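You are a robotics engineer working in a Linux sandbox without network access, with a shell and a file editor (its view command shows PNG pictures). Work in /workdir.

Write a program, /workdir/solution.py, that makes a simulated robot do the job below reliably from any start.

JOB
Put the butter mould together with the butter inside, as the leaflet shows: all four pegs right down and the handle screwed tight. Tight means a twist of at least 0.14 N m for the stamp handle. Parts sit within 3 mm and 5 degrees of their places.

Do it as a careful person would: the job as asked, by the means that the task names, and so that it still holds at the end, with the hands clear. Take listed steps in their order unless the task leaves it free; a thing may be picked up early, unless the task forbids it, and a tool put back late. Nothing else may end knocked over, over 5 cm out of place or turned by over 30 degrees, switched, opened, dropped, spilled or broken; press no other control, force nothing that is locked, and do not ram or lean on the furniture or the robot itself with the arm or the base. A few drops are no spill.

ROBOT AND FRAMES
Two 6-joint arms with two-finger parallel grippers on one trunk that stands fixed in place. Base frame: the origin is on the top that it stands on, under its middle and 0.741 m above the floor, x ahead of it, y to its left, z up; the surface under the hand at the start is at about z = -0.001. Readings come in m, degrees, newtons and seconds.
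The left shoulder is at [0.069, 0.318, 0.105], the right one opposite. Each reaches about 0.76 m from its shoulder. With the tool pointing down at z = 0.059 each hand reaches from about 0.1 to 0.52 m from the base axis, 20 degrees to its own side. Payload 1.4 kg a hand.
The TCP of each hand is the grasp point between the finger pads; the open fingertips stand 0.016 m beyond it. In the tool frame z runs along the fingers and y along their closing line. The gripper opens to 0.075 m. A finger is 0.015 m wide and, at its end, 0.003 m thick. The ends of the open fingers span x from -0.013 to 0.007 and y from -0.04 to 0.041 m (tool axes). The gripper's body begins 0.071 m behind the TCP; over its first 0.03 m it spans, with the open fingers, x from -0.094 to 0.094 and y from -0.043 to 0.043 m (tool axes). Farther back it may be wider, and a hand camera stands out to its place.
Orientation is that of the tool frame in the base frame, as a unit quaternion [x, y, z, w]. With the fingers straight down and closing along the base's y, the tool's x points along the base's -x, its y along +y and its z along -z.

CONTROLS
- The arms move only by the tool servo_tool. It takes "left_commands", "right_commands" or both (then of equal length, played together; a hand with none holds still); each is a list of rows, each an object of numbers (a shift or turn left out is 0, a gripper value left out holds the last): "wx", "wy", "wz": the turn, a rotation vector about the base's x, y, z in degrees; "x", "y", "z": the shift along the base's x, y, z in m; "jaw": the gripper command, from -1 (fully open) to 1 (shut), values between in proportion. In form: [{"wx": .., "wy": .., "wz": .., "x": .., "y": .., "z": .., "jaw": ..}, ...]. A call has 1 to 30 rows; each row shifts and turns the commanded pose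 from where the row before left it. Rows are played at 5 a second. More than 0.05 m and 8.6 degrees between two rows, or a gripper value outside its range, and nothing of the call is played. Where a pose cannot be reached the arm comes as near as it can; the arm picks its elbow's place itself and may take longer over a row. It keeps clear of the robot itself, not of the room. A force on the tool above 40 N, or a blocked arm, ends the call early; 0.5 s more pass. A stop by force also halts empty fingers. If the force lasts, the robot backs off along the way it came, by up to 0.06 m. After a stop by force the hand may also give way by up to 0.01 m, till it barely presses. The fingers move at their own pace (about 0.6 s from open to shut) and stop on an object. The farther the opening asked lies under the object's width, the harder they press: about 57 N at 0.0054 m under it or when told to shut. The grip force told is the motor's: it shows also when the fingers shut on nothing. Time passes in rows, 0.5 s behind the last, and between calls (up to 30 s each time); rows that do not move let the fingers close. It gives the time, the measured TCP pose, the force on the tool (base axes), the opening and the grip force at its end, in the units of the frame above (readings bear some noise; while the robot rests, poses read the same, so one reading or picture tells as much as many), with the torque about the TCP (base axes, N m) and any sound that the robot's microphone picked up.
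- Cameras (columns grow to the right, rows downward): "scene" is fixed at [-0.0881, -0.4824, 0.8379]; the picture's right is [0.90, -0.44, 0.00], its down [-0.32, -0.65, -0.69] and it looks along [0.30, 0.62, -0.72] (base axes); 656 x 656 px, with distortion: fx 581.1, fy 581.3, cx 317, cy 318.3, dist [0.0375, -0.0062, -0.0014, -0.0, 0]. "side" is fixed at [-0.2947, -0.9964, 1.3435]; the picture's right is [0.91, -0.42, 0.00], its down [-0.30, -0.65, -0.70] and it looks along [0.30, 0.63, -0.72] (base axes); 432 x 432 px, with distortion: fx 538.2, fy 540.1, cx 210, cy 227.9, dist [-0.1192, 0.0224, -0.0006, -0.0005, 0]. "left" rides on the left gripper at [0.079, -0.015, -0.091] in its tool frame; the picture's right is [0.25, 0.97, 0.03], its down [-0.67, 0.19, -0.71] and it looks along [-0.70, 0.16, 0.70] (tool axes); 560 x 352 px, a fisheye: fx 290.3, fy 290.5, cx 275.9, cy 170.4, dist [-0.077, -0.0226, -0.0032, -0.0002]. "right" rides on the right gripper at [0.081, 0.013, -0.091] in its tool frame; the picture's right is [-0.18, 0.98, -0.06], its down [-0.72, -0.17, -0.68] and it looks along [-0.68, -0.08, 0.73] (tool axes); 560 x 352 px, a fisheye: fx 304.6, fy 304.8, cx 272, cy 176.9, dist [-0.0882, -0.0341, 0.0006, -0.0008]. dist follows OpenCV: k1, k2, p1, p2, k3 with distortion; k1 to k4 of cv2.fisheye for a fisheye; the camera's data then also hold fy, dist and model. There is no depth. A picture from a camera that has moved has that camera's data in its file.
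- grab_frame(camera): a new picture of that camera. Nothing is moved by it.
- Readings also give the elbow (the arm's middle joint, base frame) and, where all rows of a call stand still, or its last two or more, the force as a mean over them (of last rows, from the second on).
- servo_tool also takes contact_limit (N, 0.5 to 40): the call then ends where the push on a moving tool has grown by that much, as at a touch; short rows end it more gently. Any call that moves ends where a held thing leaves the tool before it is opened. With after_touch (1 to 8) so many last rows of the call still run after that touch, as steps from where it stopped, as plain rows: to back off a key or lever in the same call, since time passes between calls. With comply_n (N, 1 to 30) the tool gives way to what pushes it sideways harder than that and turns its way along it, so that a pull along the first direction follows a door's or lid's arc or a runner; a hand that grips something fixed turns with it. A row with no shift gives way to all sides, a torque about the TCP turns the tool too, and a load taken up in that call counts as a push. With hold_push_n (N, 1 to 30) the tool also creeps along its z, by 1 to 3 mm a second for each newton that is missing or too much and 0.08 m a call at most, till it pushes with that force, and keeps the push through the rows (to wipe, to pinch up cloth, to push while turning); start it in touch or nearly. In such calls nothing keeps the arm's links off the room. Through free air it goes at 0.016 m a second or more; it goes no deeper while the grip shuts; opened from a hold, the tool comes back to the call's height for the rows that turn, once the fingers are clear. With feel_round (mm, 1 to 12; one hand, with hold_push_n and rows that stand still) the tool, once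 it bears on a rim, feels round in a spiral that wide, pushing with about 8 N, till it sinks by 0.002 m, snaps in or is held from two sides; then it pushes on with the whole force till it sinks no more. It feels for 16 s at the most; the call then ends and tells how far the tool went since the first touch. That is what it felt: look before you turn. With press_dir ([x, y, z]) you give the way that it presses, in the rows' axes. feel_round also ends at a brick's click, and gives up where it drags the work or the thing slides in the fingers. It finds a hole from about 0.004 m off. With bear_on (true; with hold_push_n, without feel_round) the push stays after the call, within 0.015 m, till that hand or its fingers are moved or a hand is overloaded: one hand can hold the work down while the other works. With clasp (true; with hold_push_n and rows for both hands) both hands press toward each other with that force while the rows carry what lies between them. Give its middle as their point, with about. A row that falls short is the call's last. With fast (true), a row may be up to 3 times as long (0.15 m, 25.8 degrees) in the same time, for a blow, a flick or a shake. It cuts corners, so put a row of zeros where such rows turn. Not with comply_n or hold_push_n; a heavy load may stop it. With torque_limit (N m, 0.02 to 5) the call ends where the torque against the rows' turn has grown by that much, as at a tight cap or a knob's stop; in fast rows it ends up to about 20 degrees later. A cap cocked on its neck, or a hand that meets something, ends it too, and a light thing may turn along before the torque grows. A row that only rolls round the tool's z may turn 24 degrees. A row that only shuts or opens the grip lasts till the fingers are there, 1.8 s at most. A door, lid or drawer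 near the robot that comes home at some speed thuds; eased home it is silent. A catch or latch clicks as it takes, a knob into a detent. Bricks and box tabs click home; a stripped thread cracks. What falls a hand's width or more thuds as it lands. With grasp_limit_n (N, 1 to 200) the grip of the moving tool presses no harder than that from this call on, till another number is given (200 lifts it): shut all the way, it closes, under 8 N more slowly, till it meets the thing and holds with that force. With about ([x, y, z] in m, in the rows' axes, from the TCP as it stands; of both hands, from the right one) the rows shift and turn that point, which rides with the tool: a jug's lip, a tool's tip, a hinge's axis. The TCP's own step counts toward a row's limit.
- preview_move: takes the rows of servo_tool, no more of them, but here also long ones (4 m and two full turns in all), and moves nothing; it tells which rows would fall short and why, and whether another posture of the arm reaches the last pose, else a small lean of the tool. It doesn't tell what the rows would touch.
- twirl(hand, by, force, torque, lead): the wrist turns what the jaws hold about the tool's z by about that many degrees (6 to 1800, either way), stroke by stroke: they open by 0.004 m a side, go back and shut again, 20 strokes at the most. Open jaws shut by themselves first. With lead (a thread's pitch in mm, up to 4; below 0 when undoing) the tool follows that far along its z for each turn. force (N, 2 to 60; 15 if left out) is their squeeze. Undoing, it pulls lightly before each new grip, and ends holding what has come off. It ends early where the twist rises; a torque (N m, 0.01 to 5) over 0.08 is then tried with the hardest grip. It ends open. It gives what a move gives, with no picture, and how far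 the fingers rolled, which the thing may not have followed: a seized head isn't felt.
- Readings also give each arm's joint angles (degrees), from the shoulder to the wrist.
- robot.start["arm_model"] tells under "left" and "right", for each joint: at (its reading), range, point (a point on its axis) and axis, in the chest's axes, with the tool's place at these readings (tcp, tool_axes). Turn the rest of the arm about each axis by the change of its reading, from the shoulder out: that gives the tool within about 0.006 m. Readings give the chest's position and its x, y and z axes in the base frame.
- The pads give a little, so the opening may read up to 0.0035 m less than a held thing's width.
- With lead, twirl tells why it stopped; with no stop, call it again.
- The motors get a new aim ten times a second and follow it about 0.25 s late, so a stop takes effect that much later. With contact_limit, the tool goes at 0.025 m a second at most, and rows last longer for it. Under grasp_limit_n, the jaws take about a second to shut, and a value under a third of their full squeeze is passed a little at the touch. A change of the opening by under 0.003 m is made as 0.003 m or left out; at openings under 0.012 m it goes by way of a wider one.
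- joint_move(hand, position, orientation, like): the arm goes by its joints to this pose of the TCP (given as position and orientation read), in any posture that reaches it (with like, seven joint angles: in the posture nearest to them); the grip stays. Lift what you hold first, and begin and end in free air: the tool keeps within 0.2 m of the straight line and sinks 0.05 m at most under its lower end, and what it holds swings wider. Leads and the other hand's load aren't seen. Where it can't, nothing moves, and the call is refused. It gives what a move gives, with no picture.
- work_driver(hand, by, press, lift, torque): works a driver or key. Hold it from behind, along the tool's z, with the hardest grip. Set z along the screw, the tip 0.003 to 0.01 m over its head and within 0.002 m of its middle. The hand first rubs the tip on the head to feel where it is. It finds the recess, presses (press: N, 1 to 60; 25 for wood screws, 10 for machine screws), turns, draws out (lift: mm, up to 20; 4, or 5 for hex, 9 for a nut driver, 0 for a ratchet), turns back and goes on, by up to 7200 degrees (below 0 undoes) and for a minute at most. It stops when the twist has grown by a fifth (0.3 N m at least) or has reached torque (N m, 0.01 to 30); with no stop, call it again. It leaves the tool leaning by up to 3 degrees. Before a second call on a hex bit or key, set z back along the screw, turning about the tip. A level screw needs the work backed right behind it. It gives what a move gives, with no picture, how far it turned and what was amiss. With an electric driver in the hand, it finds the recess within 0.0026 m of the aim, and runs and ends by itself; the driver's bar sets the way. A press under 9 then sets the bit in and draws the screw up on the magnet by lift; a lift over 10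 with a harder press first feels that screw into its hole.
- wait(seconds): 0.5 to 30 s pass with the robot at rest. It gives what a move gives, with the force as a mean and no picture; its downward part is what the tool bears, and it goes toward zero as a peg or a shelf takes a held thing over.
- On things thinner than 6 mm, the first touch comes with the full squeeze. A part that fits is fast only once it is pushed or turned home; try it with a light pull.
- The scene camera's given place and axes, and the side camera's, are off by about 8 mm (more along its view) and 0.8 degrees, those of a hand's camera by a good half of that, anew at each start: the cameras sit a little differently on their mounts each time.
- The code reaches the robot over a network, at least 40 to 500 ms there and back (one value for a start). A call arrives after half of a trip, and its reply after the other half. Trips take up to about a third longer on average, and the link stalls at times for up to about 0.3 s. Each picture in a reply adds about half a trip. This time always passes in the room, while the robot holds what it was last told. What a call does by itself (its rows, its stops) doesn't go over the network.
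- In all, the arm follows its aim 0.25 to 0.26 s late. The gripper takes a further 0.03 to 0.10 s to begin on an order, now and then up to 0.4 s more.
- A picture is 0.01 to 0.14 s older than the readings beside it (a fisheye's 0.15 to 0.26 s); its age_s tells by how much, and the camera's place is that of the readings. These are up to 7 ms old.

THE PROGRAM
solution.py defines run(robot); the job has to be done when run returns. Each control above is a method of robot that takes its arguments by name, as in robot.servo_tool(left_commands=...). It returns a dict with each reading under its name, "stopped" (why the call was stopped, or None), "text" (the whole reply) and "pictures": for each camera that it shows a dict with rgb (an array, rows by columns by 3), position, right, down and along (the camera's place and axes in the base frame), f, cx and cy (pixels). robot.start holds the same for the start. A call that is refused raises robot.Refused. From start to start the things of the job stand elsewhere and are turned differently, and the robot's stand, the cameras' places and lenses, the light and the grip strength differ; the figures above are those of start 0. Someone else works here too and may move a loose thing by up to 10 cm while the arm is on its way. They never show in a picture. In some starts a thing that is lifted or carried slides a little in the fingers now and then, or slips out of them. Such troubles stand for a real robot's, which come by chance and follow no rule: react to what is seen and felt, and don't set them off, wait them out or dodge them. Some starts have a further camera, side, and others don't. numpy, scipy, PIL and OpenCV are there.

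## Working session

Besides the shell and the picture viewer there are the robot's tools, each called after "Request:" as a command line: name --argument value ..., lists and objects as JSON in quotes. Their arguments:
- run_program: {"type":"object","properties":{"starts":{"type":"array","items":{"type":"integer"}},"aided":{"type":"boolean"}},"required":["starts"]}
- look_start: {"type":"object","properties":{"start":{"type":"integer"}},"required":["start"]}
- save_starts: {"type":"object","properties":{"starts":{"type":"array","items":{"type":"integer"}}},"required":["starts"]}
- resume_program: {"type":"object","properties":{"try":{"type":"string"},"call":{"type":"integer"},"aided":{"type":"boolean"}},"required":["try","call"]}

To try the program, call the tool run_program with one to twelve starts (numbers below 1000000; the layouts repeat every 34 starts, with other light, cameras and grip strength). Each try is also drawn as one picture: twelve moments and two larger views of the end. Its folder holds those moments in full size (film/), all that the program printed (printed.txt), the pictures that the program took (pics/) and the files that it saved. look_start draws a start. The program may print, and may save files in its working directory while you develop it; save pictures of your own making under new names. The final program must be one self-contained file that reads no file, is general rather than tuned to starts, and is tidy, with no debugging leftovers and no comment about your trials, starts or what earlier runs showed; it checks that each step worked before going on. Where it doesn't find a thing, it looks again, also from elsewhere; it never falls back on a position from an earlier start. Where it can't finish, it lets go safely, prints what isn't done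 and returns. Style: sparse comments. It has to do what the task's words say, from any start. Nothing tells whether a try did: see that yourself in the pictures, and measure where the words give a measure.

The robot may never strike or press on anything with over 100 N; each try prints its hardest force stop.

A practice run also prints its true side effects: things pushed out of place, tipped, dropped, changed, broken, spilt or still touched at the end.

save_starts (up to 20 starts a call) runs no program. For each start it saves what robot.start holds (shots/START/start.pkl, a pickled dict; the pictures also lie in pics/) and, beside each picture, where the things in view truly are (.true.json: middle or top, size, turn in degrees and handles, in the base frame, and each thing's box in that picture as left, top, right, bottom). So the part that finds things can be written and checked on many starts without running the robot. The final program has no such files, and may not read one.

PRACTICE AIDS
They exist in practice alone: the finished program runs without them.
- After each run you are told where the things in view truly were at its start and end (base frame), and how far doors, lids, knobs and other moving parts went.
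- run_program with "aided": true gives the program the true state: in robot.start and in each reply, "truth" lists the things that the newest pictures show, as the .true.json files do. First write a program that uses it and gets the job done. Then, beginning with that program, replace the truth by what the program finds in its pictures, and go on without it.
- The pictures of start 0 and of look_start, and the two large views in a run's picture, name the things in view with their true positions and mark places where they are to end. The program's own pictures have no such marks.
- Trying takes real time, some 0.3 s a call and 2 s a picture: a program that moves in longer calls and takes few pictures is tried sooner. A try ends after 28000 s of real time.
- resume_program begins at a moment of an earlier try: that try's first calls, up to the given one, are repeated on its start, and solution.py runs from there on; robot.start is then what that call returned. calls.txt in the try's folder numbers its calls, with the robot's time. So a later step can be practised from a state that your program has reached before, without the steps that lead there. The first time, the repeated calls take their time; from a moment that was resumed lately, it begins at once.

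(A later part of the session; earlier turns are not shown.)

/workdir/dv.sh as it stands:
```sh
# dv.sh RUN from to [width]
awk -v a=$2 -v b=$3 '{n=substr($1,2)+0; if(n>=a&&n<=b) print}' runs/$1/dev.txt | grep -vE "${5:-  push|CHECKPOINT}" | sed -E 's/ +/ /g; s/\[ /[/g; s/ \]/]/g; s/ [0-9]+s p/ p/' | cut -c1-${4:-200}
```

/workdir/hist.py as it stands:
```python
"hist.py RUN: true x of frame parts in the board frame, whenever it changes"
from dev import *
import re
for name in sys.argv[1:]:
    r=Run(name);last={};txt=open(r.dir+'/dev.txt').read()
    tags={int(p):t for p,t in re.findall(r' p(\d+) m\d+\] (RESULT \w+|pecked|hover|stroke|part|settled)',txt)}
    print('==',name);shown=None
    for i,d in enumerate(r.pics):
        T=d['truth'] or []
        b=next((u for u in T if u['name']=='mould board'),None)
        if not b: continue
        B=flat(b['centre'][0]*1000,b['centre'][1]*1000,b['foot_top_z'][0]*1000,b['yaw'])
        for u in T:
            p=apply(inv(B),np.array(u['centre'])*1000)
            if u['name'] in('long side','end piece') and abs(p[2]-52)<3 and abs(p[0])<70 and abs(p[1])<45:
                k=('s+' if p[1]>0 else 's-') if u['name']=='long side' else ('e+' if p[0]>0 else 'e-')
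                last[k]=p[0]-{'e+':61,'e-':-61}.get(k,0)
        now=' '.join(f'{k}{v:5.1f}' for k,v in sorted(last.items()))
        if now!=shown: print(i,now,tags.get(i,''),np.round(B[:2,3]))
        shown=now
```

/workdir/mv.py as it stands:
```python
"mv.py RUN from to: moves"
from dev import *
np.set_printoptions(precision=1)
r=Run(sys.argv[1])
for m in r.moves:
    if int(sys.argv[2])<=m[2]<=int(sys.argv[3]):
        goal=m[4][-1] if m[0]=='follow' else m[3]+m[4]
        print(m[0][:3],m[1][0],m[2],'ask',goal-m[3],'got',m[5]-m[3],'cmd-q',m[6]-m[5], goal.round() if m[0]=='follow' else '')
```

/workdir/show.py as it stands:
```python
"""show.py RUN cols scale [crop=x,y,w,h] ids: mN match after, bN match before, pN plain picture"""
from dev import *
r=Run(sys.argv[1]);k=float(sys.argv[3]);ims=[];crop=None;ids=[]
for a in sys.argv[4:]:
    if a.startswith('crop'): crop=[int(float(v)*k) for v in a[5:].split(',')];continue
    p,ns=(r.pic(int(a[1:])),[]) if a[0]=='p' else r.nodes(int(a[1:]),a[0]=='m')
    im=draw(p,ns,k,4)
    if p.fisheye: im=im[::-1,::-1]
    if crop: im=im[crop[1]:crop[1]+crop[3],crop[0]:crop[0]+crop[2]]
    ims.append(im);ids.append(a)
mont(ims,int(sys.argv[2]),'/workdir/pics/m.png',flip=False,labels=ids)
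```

```bash
cd /workdir && python3 hist.py 018_start1 | head -12; python3 mv.py 018_start1 224 238; sh dv.sh 018_start1 224 242 190 'CHECKPOINT'; python3 show.py 018_start1 2 1.4 m197 m198 m199 m203
```

```text
== 018_start1
0   [430. 249.]
42 s+  1.0 RESULT long [430. 249.]
49 s+  1.0 s-  1.3 RESULT long [430. 249.]
57 e+  0.0 s+ -1.3 s- -0.5 RESULT end [430. 249.]
63 e+  0.0 s+ -1.3 s- -1.0 pecked [430. 249.]
64 e+  0.0 e- -0.8 s+  0.1 s- 15.2 RESULT end [430. 249.]
69 e+  0.0 e- -0.8 s+  1.0 s- 15.2 settled [430. 249.]
70 e+  0.0 e- -0.8 s+  0.1 s- 15.2 pecked [430. 249.]
71 e+  0.0 e- -0.8 s+  0.1 s- 14.7 settled [430. 249.]
72 e+  0.0 e- -1.3 s+ -0.4 s- 14.7 pecked [430. 249.]
73 e+  0.0 e- -1.3 s+  0.5 s- 14.7 settled [430. 249.]
ste l 224 ask [ 0.   0.   0.   0.   0.  -0.1] got [ 0.  -0.   0.1 -0.1 -0.  -0.1] cmd-q [ 0.1 -0.1 -0.2 -0.2 -0.1 -0.7] 
fol l 225 ask [-2.  -2.2  2.5 -1.2  2.1  0.8] got [-1.8 -1.7  2.  -1.   2.   0.9] cmd-q [-0.7 -1.6  1.3 -1.3  0.8  0.6] [ 12.  11.  22. -68. -26. -34.]
fol l 227 ask [-0.7 -1.1  1.4 -0.5  0.3  0.7] got [-0.5 -0.8  1.2 -0.9  0.4  0.7] cmd-q [-0.8 -1.5  0.9 -0.7  0.6  0.8] [ 11.  10.  22. -68. -26. -33.]
fol l 228 ask [-0.2 -0.3  0.1  0.4 -0.1  0.1] got [ 0.  -0.1  0.   0.3 -0.1 -0. ] cmd-q [-0.8 -1.6  0.9  0.9 -0.1  0.1] [ 11.  10.  22. -68. -26. -33.]
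fol l 229 ask [-0.9 -1.3  1.5 -0.3  0.4  0.8] got [-0.7 -1.3  1.5 -0.5  0.4  0.7] cmd-q [-0.8 -1.4  0.7 -0.6  0.7  0.8] [ 10.   9.  24. -69. -25. -33.]
fol l 230 ask [-1.  -1.1  1.2 -0.3  0.4  0.9] got [-0.7 -0.8  1.  -0.4  0.3  0.8] cmd-q [-0.9 -1.7  1.  -0.6  0.7  0.7] [ 10.   8.  25. -69. -25. -32.]
fol l 231 ask [-0.3 -0.3  0.2  0.1  0.   0.1] got [-0.2 -0.5  0.2  0.1 -0.  -0.1] cmd-q [-1.  -1.5  0.8  0.8 -0.1  0.2] [ 10.   8.  25. -69. -25. -32.]
fol l 232 ask [-0.9 -0.9  1.3 -0.4  0.4  1. ] got [-0.7 -1.1  1.1 -0.7  0.6  0.6] cmd-q [-1.1 -1.5  0.9 -0.5  0.5  1.1] [  9.   7.  26. -70. -25. -31.]
fol l 233 ask [-0.2  0.2  0.2  0.3 -0.2  0.4] got [-0.1  0.1  0.2 -0.1  0.1  0.4] cmd-q [-0.9  0.4  0.8  1.2 -1.2  1. ] [  9.   7.  26. -70. -25. -31.]
fol l 234 ask [-0.9 -1.   1.2 -0.   0.2  0.8] got [-0.7 -1.1  0.9 -0.4  0.4  0.7] cmd-q [-1.  -1.5  1.1  0.7  0.4  1.1] [  8.   6.  28. -70. -24. -30.]
fol l 235 ask [-0.2  0.1  0.3  0.4 -0.2  0.1] got [-0.1  0.1  0.   0.   0.1  0. ] cmd-q [-1.  -0.6  1.1  1.7 -1.3  1.1] [  8.   6.  28. -70. -24. -30.]
fol l 236 ask [-0.1  0.1  0.3  0.3 -0.3  0.1] got [ 0.   0.  -0.   0.1 -0.1 -0.1] cmd-q [-1.  -0.6  1.1  1.9 -1.4  0.5] [  8.   6.  28. -70. -24. -30.]
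fol l 237 ask [-0.1  0.   0.3  0.2 -0.2  0.2] got [ 0.  -0.   0.  -0.   0.   0.1] cmd-q [-1.  -0.6  1.4  1.9 -1.4  1.1] [  8.   6.  28. -70. -24. -30.]
ste l 238 ask [0. 0. 0. 0. 0. 0.] got [ 0.   0.1 -0.1  0.   0.1 -0.1] cmd-q [-0.1 -0.2  0.  -0.4 -0.2  0.1] 
[224 p62 m197] settled [39.3 -0.6 0.7 -0.6 1.4 0.3] 
[225 p62 m197] push [-1.2 -1.1 0.6 0.2 -0.2 -0.2] [0. -0.4 0.4 0. 0. 0.] [4.4, 2.8, 0.9]
[226 p63 m198] look 0.90 slack [0.9 -0.7 -1.5 -0. 0. 0.2] | board 0.82/92 c0.40 [-0.7 1.7 0. -0. -0. 0.2] | end piece 0.92/95 c0.72 [-0. 0.1 0. 0. 0. -0.1]
[226 p63 m198] pecked [31.5 -4.1 -0.1 0. 0.4 0.] [0. -0.4 -0.6] [4.4, 2.8, 0.9] true [91. -1.7 53.] t0 err [-1.7 2.5 1.]
[227 p63 m198] push [-2. -1.9 0.6 -0.1 0.2 -0.2] [0. -0.2 0. 0.3 0. 0.] [4.4, 1.6, 0.5]
[228 p63 m198] push [-1.1 -1.4 0.3 0. 0.1 -0.1] [0. -0.2 0. 0.3 0. 0.] [3.3, 1.8, -0.9]
[229 p63 m198] push [-0.2 -1.5 0.3 -0.1 0.1 -0.1] [0. -0.2 0. 0.3 0. 0.] [4.9, 2.7, 0.3]
[230 p63 m198] push [-1.5 -2.4 0.4 -0. 0.1 -0.3] [-0.3 -0.5 0. 0.3 0. 0.] [4.7, 3.0, 0.7]
[231 p63 m198] push [-0.2 -0.9 -1.3 -0.1 0.3 0.] [-0.3 -0.5 0. 0.3 0. 0.] [4.4, 1.9, -0.9]
[232 p63 m198] push [-2.1 -2.6 -2.5 -0.4 0.7 -0.] [-0.3 -0.5 0. 0.3 0. 0.3] [4.6, 3.0, -0.4]
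[233 p63 m198] push [-1.3 -1.5 -0.9 -0.3 0.4 -0.2] [-0.3 -0.5 0. 0.6 0. 0.3] [1.3, 2.3, 1.4]
[234 p63 m198] push [-3.1 -2.6 -3. -0.4 0.8 -0.2] [-0.3 -0.5 0. 0.9 0. 0.3] [5.9, 3.1, 0.1]
[235 p63 m198] push [-2.9 -2.4 -2.5 -0.4 0.7 -0.2] [-0.3 -0.5 0. 1.2 -0.3 0.3] [2.9, 2.7, -0.2]
[236 p63 m198] push [-2.8 -2.1 -2.6 -0.4 0.7 -0.1] [-0.3 -0.5 0.3 1.2 -0.3 0.3] [3.0, 2.8, -0.3]
[237 p63 m198] push [-2.7 -2.1 -2.5 -0.3 0.7 -0.2] [-0.3 -0.5 0.3 1.2 -0.3 0.3] [6.1, 3.4, 1.2]
[237 p63 m198] pushed [0.2 -1.6 3.5 -0.4 0.2 0.2]
[242 p64 m199] look 0.73 slack [0.1 0. 0.2 0.3 0.1 -0.2] | board 0.92/44 c0.88 [0.6 -1.8 -0. 0. 0. 0.] | end piece 0.82/68 c0.63 [1.5 -1.5 -0.4 0.2 0.3 1.3]
[242 p64 m199] RESULT end piece True 0.82/68 c0.63 [1.5 -0.4 -0.4 -0.3 0.2 1.3] true [61.8 1. 52.] t0 err [-0.8 1.2 0.3]
[242 p64 m199] PLAN peg left tilt 10 cost 1.8 direct
```

View /workdir/pics/m.png

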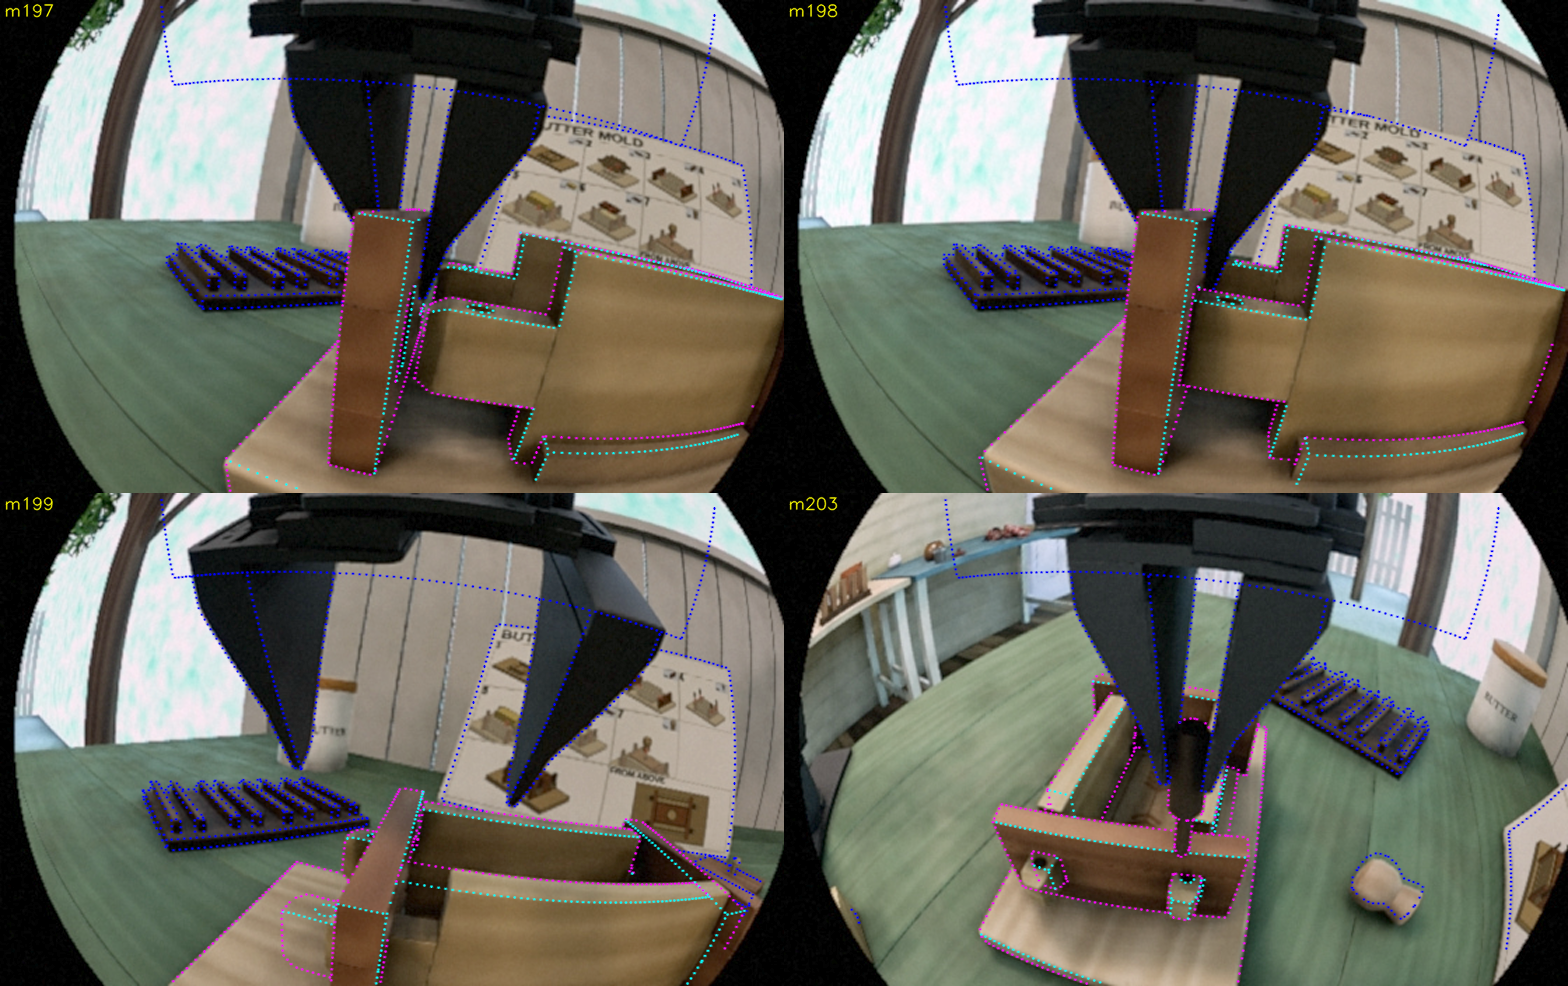

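```bash
cd /workdir && python3 hist.py 018_start20 | head -14; sh dv.sh 018_start20 225 400 170 '  push|CHECKPOINT|find|look|settled|part'
```

```text
== 018_start20
0   [191. 178.]
39 s+ -1.2 pecked [191. 178.]
47 s+ -1.2 s- -1.8 RESULT long [191. 178.]
54 e+  0.3 s+ -1.2 s- -1.8 RESULT end [191. 178.]
60 e+  0.3 s+ -1.2 s- -0.8 pecked [191. 178.]
61 e+  0.3 s+ -1.2 s- -1.9 settled [191. 178.]
62 e+  1.3 s+ -1.2 s-  0.1 pecked [191. 178.]
63 e+  1.3 s+ -1.2 s-  1.1 settled [191. 178.]
65 e+  1.4 e- -0.3 s+  0.8 s-  1.2 RESULT end [192. 178.]
86 e+  1.4 e- -1.3 s+ -0.1 s-  1.2 RESULT peg [192. 178.]
90 e+  1.4 e- -1.3 s+ -1.1 s-  1.2  [192. 178.]
91 e+  6.4 e-  2.7 s+  5.8 s-  6.2 settled [192. 178.]
92 e+  6.4 e-  0.9 s+  5.0 s-  5.4 pecked [192. 178.]
[231 p64 m204] pecked [29.9 -1.7 0.2 -2.8 0. 0.2] [0. 0.5 0.3] [1.0, 1.8, -1.1] true [89.4 -0.2 54.] t2 err [-1.6 -0.1 1.7]
[239 p64 m204] pushed [-0.2 -1.6 1. -0.4 0.2 -0.3]
[244 p65 m205] RESULT end piece True 0.84/86 c0.51 [1. -1.8 0.6 -0.7 -1.1 -0.1] true [61.3 -0.7 52.] t0 err [-0.1 0.8 -0.7]
[244 p65 m205] PLAN peg left tilt 10 cost 1.4 direct
[256 p67 m207] gripped 12.5 53.8 [0.2 -0. -0.9 -0.1 -1.2 0.2]
[262 p69 m227] slide? 0.56 -> 0.67 [0.6 0.6 -2.3 1.8 2. 0.1]
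[264 p70 m246] slide? 0.58 -> 0.71 [1.5 -0.4 0.1 -0.5 -1.6 0.]
[274 p71 m247] pecked [1.8 0.4 22.6 2.1 -2.6 1.2] [1.2 1.2 0.] [-1.1, 1.0, 1.0] true [-76.2 -35.8 91.] t3 err [-1.1 1.3 0.5]
[277 p71 m247] pushed [-0.1 -0.7 2.5 -0.6 0.3 -0.2]
[282 p72 m248] RESULT peg True 0.72/32 c0.49 [1.5 -0.2 -0.3 -0.6 -0.8 0.] true [-76.3 -34.8 68.] t0 err [-2. 1. 0.4]
[282 p72 m248] PLAN peg right tilt 10 cost 1.6 direct
[292 p74 m250] gripped 12.5 53.7 [1.3 -0.1 -0.5 -0.1 -0.4 -0.1]
[303 p78 m254] pecked [1.2 -0.1 24. 0.1 0.5 5.8] [0.4 -0.3 0.] [-0.6, -3.0, -0.8] true [-75.6 37.6 91.] t3 err [-0.6 1. -1.]
[306 p78 m254] pushed [1. -0.1 1.2 -0.2 -0.6 -0.3]
[311 p79 m255] RESULT peg True 0.80/37 c0.22 [1.3 -0.6 0.2 -0.8 -0.9 -0.] true [-76.6 38.5 68.] t0 err [-0.6 1.9 -0.2]
[311 p79 m255] PLAN peg left tilt -10 cost 1.7 direct
[325 p81 m257] gripped 12.5 54.4 [-0. -0.4 -1.9 0.3 -0.5 -0.]
[331 p83 m277] slide? 0.52 -> 0.64 [0.7 0.5 -0.6 0.4 -1. 0.]
[333 p84 m296] slide? 0.56 -> 0.61 [5.3 1.5 -1.1 1.2 -5.5 -0.]
[340 p85 m297] pecked [0.4 0.9 23.3 2.7 -1.4 5.5] [1.3 2. 0.] [-2.0, 1.1, 0.0] true [74.7 -38.6 90.] t3 err [-0.2 -0.4 -1.3]
[343 p85 m297] pushed [0.5 -0.1 1.3 -0.4 0.1 -0.3]
[348 p86 m298] RESULT peg True 0.65/27 c0.77 [-0.3 0.2 0.1 -0.1 0.3 0.] true [76.5 -36.5 68.] t0 err [1.1 0.2 -0.1]
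[348 p86 m298] PLAN peg left tilt -20 cost 7.9 direct
[359 p88 m300] gripped 12.5 53.9 [-0. 0.7 2.1 -0.2 -0.1 -0.1]
[364 p89 m319] slide? 0.55 -> 0.67 [0.8 0.1 2.2 0.2 -1.1 -0.]
[366 p90 m338] slide? 0.27 -> 0.52 [0.3 -0.1 2.7 -0.1 3.3 0.]
[370 p91 m357] slide? 0.10 -> 0.39 [-7.4 -0.1 2. -0. 9.7 -0.]
[380 p92 m376] slide? 0.28 -> 0.55 [-4.4 -0.2 -0.2 -0. 8.6 -0.1]
[380 p92 m376] pecked [0. -7.6 25.2 -1. -2.2 5.5] [1. -4.1 0.] [-1.0, 1.1, -1.0] true [54.5 30.9 97.] t33 err [-13.5 0.3 3.8]
[385 p93 m395] slide? 0.18 -> 0.50 [-5.1 -0.1 6.6 -0. 13. -0.]
[396 p94 m414] slide? 0.31 -> 0.55 [-1.4 -0.1 0.5 -0.1 7.8 -0.]
[396 p94 m414] pecked [1.2 -10.1 22.9 0.6 -3.9 -1.2] [6. -11.5 0.] [-2.0, 0.3, -0.6] true [55.7 29. 93.] t32 err [-11.6 2.3 2.1]
```

```bash
cd /workdir && sh dv.sh 018_start20 348 380 200 'CHECKPOINT'; python3 mv.py 018_start20 359 368;  python3 show.py 018_start20 2 1.4 m300 m301 m320 m339
```

```text
[348 p86 m298] look 0.84 slack [0. 0. -0.1 0.2 0. 0.] | board 0.95/164 c0.60 [-0.2 -0.8 -0. 0. -0. 0.] | peg 0.65/27 c0.77 [-1.3 -0.3 0.1 -0.1 0.3 0.]
[348 p86 m298] RESULT peg True 0.65/27 c0.77 [-0.3 0.2 0.1 -0.1 0.3 0.] true [76.5 -36.5 68.] t0 err [1.1 0.2 -0.1]
[348 p86 m298] PLAN peg left tilt -20 cost 7.9 direct
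[350 p87 m299] look 0.97 slack [0.8 -0.1 -1.8 0.1 0.1 0.1] | peg holder 0.97/112 c0.91 [-1.2 0.6 0. -0. 0. -0.3]
[350 p87 m299] part 0.84/21 c0.71 err [-1.7 6.9 -0.]
[352 p88 m300] look 0.97 slack [0.3 0.2 -1. 0.1 0.2 0.] | peg holder 0.96/108 c0.91 [0.1 0.1 0. 0. 0. -0.]
[352 p88 m300] part 0.87/26 c0.84 err [-1.6 6.7 -0.]
[359 p88 m300] gripped 12.5 53.9 [-0. 0.7 2.1 -0.2 -0.1 -0.1]
[364 p89 m301] look 0.85 slack [-0. -0.1 0.3 0.2 0. -0.] | board 0.84/144 c0.74 [-1.2 0.3 -0. 0. 0. -0.2] | peg 0.55/18 c0.62 [-0.4 -0.3 0.1 -0.2 -0.1 0.]
[364 p89 m319] slide? 0.55 -> 0.67 [0.8 0.1 2.2 0.2 -1.1 -0.]
[366 p90 m320] look 0.84 slack [-0.2 -0.2 -0.2 0.1 -0.6 0.] | board 0.95/113 c0.75 [-0.3 0.2 0. 0. 0. -0.1] | peg 0.27/18 c0.58 [2. 0.2 -0. 0.1 -0.6 -0.]
[366 p90 m338] slide? 0.27 -> 0.52 [0.3 -0.1 2.7 -0.1 3.3 0.]
[370 p91 m339] look 0.75 slack [-0.3 0.5 -0.4 0. 0. 0.] | board 0.90/134 c0.75 [-0.3 -0.5 0. 0. -0. -0.1] | peg 0.10/17 c0.59 [-1.8 0.2 -0.1 0.1 0.9 0.]
[370 p91 m357] slide? 0.10 -> 0.39 [-7.4 -0.1 2. -0. 9.7 -0.]
[370 p91 m357] settled [13.5 -9.3 39.3 -3.5 -0.6 6.3] true [68.9 27.1 113.] t33 err [-13.1 -1.3 5.8]
[378 p91 m357] settled [-3.8 -4.1 32.2 -4.7 3.1 6.6] 
[380 p92 m358] look 0.71 slack [0.7 -1.3 1.1 -0.8 -0. -0.3] | board 0.89/141 c0.72 [0.9 1.4 -0. -0. 0. 0.] | peg 0.28/14 c0.55 [1.3 -0.1 -0. -0.1 -0.3 0.]
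[380 p92 m376] slide? 0.28 -> 0.55 [-4.4 -0.2 -0.2 -0. 8.6 -0.1]
[380 p92 m376] pecked [0. -7.6 25.2 -1. -2.2 5.5] [1. -4.1 0.] [-1.0, 1.1, -1.0] true [54.5 30.9 97.] t33 err [-13.5 0.3 3.8]
fol l 361 ask [ 0.1 -6.3  1.   1.5 -0.  -0. ] got [ 0.3 -5.6  0.2  2.   0.1  0.1] cmd-q [ 0.4 -1.7 -0.1  0.2 -0.1 -0.2] [-70.  49. -48. -15. -19. 108.]
fol l 363 ask [  13.3  -93.    77.9    8.    30.2 -144.7] got [  12.6  -93.2   77.8    8.5   30.3 -144.2] cmd-q [ 1.1 -0.9  1.   0.3  0.7 -1.1] [-57. -44.  29.  -7.  11. -37.]
fol l 365 ask [-0.2 19.6  6.4 -0.3  0.1 -0.7] got [-0.2 19.7  5.1  2.   2.3 -2. ] cmd-q [-0.6  0.9  2.2 -1.6 -2.2  0.5] [-58. -24.  35.  -6.  12. -37.]
ste l 367 ask [ 2.   5.3  0.  -1.2 -3.7  2.8] got [ 2.9  5.3 -0.4 -0.   0.   1.9] cmd-q [-0.2  1.1  0.4 -2.1 -4.5  1.5] 
ste l 368 ask [ 0.   0.7  0.  -1.2 -4.   2.1] got [ 0.   0.5 -0.2 -0.1 -0.1  2.2] cmd-q [-0.3  1.3  0.4 -2.5 -5.5  1. ] 
```

View /workdir/pics/m.png

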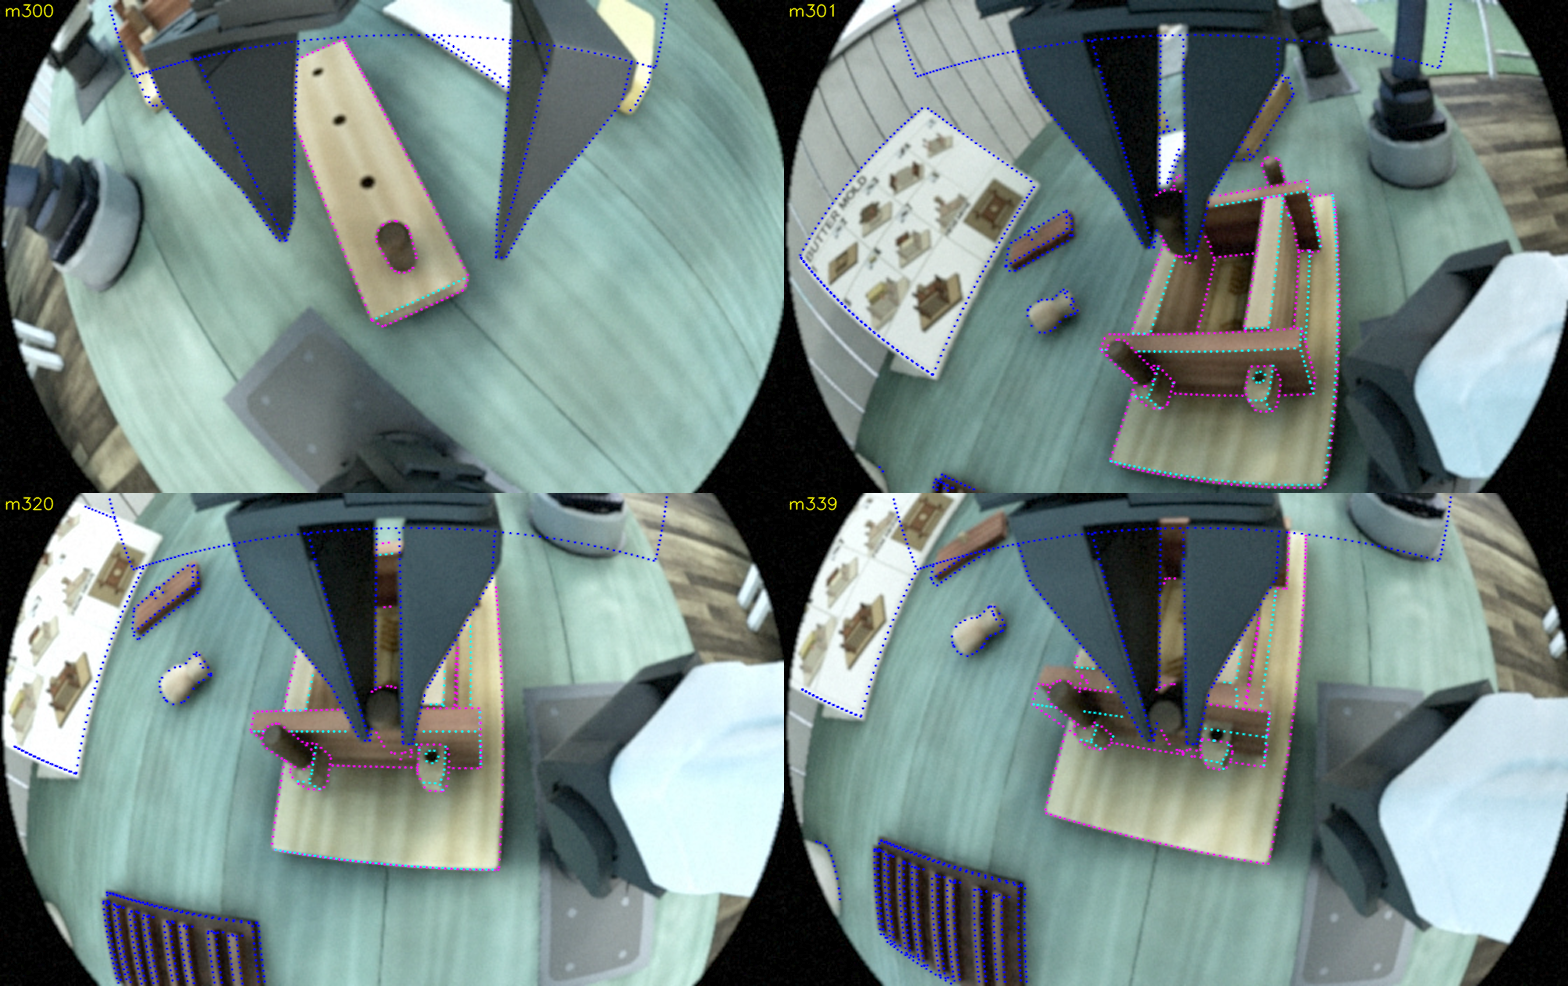

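```bash
cd /workdir && sh dv.sh 018_start24 312 354 200 '  push|CHECKPOINT'; python3 mv.py 018_start24 316 329;  python3 show.py 018_start24 2 1.4 m242 m243 m262 m320
```

```text
[312 p82 m240] look 0.98 slack [2. 0.2 -3.7 0. 0.3 0.] | peg holder 0.97/121 c0.96 [2.5 1.1 0. 0. -0. 0.3]
[312 p82 m240] part 0.83/19 c0.62 err [1.4 -1.6 0.]
[314 p83 m241] look 0.98 slack [1. 0.1 0.2 -0.1 0.2 0.1] | peg holder 0.97/116 c0.97 [-0.8 0.6 0. 0. 0. -0.2]
[314 p83 m241] part 0.85/23 c0.55 err [1.7 -0.9 0.]
[322 p83 m241] gripped 12.4 52.9 [-3.6 2.6 3. -0. 0.2 -0.3]
[326 p84 m242] look 0.89 slack [0.5 0.7 -1.3 -0.3 -0. -0.1] | board 0.87/152 c0.69 [-2.8 1.3 0. 0. 0. -0.7] | peg 0.64/10 c0.73 [0.2 0.2 -0.1 0. -0.1 -0.]
[328 p85 m243] look 0.89 slack [-0.6 -0.7 -0.1 0.4 -0.1 0.4] | board 0.86/158 c0.66 [0.9 0.2 -0. -0. -0. -0.] | peg 0.50/12 c0.60 [0.7 0.7 0. 1. -0.7 -0.]
[328 p85 m261] slide? 0.50 -> 0.67 [7.1 12.8 -0.1 11.5 -6.6 -0.1]
[332 p86 m262] look 0.88 slack [-0.9 -0.2 0.3 0.2 -0.3 0.1] | board 0.86/149 c0.66 [0.4 0.4 -0. 0. -0. 0.3] | peg 0.44/12 c0.62 [-1.3 -1.6 -0.1 -1.8 1.3 0.]
[332 p86 m280] slide? 0.44 -> 0.58 [10.8 19.5 3.8 18.5 -10.4 0.]
[332 p86 m280] settled [-9.8 -16.2 47.5 -5.6 4.5 6.3] true [71.6 -40.4 117.] t15 err [3.8 8.3 1.8]
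[334 p86 m280] settled [-1.2 1.2 33.5 1.1 1.2 8.8] 
[336 p87 m281] look 0.89 slack [1.5 0.6 -0.6 -0.3 0.4 -0.2] | board 0.85/174 c0.64 [-1. -0.7 0. -0. 0. -0.3] | peg 0.50/12 c0.54 [0.7 0.9 -0. 0.8 -0.6 -0.]
[336 p87 m299] slide? 0.50 -> 0.69 [10.6 19.3 2.5 18.3 -10.3 -0.]
[336 p87 m299] pecked [3.8 0.3 21.8 -1.9 -2.6 9.2] [0.6 -2.3 0.] [-1.1, 2.6, -0.6] true [80.7 -26.4 92.] t21 err [3.3 7.7 2.3]
[339 p87 m299] pushed [-1.6 0.9 -0.9 0.3 0.5 0.2]
[344 p88 m300] look 0.87 slack [-0.1 -0. 0. -0. -0.1 -0.] | board 0.85/179 c0.68 [0.4 0.6 -0. 0. -0. -0.1] | peg 0.27/18 c0.32 [0.7 -0.7 0. -0.1 -0. 0.]
[344 p88 m300] RESULT peg False 0.27/18 c0.32 [-0.6 -0.1 0. -0.1 -0. 0.] true [91.6 5.7 27.] t90 err [16.9 42.3 -41.]
[346 p89 m301] look 0.82 slack [0.1 0.1 -0.3 -0.1 -0.1 -0.] | board 0.76/137 c0.74 [0.6 -0.3 0. 0. 0. 0.2] | peg 0.27/26 c0.06 [-1.8 -0.8 0.9 0. 0.1 -0.]
[346 p89 m301] RESULT peg False 0.27/26 c0.06 [-2.5 -0.8 0.9 -0. 0.1 -0.] true [91.6 5.7 27.] t90 err [19.2 42.8 -41.9]
[348 p90 m302] look 0.88 slack [0. 0. -0.1 0. 0.4 0.2] | board 0.91/129 c0.50 [0.5 -0.5 0. -0. 0. 0.6] | peg 0.33/23 c0.18 [4. 0.7 -1.9 -0. 1.2 -0.]
[348 p90 m302] RESULT peg False 0.33/23 c0.18 [1.6 -0.1 -0.9 -0. 1.3 -0.] true [91.6 5.7 27.] t90 err [14.1 42.2 -40.1]
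[350 p91 m308] find peg False 0.49+0.58 [189.9 191. 67.1] None err [-32.9 -35. -40.1]
[352 p92 m314] find peg True 0.59+0.89 [160.1 155.5 28.1] left err [-3.1 0.5 -1.1]
[354 p93 m320] find peg True 0.46+0.75 [158.3 155.2 27.7] left err [-1.3 0.8 -0.7]
[354 p93 m320] TROUBLE no hand can take the peg
[354 p93 m320] TROUBLE no hand can take the peg
[354 p93 m320] TROUBLE no hand can take the peg
[354 p93 m320] Traceback (most recent call last):
fol l 316 ask [-0.2 -0.7  6.6 -6.8 -0.  -0.5] got [-0.3  0.   5.5 -5.9 -0.1 -0.6] cmd-q [-0.5 -1.8  2.  -1.6  0.  -0.6] [-52.  47. -27. -29. -27. 114.]
ste l 317 ask [ 0.  -0.2  0.   0.   0.3 -0.2] got [ 0.   0.  -0.  -0.1  0.1 -0.3] cmd-q [-0.2 -1.3  0.   0.1  1.1 -0.6] 
ste l 318 ask [ 0.  -0.3  0.   0.3  0.4  0.3] got [ 0.   0.  -0.   0.6  0.5  0.2] cmd-q [-0.  -1.5  0.1  0.5  0.8  0.7] 
ste l 319 ask [ 0.   0.  -0.4  0.  -0.3  0. ] got [ 0.   0.1 -1.6  0.4 -0.3 -0.1] cmd-q [-0.1 -0.4  0.1 -0.6 -0.8  0.1] 
ste l 320 ask [0.  0.  0.8 0.  0.  0. ] got [ 0.  -0.1  1.5 -0.1  0.   0. ] cmd-q [-0.1 -0.2  0.8 -0.2  0.  -0. ] 
ste l 321 ask [ 0.   0.  -0.6  0.   0.   0. ] got [ 0.   0.1 -1.6  0.2 -0.  -0. ] cmd-q [-0.1 -0.4  0.2 -0.5  0.1  0. ] 
fol l 323 ask [  0.    0.6 -12.3  11.6  -0.   -0. ] got [  0.    0.9 -13.8  12.4   0.1   0.3] cmd-q [ 0.   0.6  0.6 -0.  -0.1 -0.3] [-52.  48. -42. -16. -27. 114.]
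fol l 325 ask [ -25.5  -79.4   74.8   11.3   54.4 -179.5] got [ -25.5  -79.5   74.5   11.4   54.3 -179.8] cmd-q [-0.5 -0.9  1.1  0.6  0.8 -0.5] [-78. -31.  32.  -4.  27. -65.]
fol l 327 ask [ 0.2 15.8  5.4 -1.1  0.4 -0. ] got [ 0.3 16.   4.3  0.2  4.1  0.7] cmd-q [ 0.5  0.8  1.9 -2.1 -2.9 -0.7] [-77. -15.  37.  -5.  28. -65.]
ste l 329 ask [ 0.   3.1  0.  -0.6 -4.3  4.7] got [ 0.   3.7 -0.6  2.1  0.3  5. ] cmd-q [ 0.2  0.5  0.6 -3.6 -5.4  0.4] 
```

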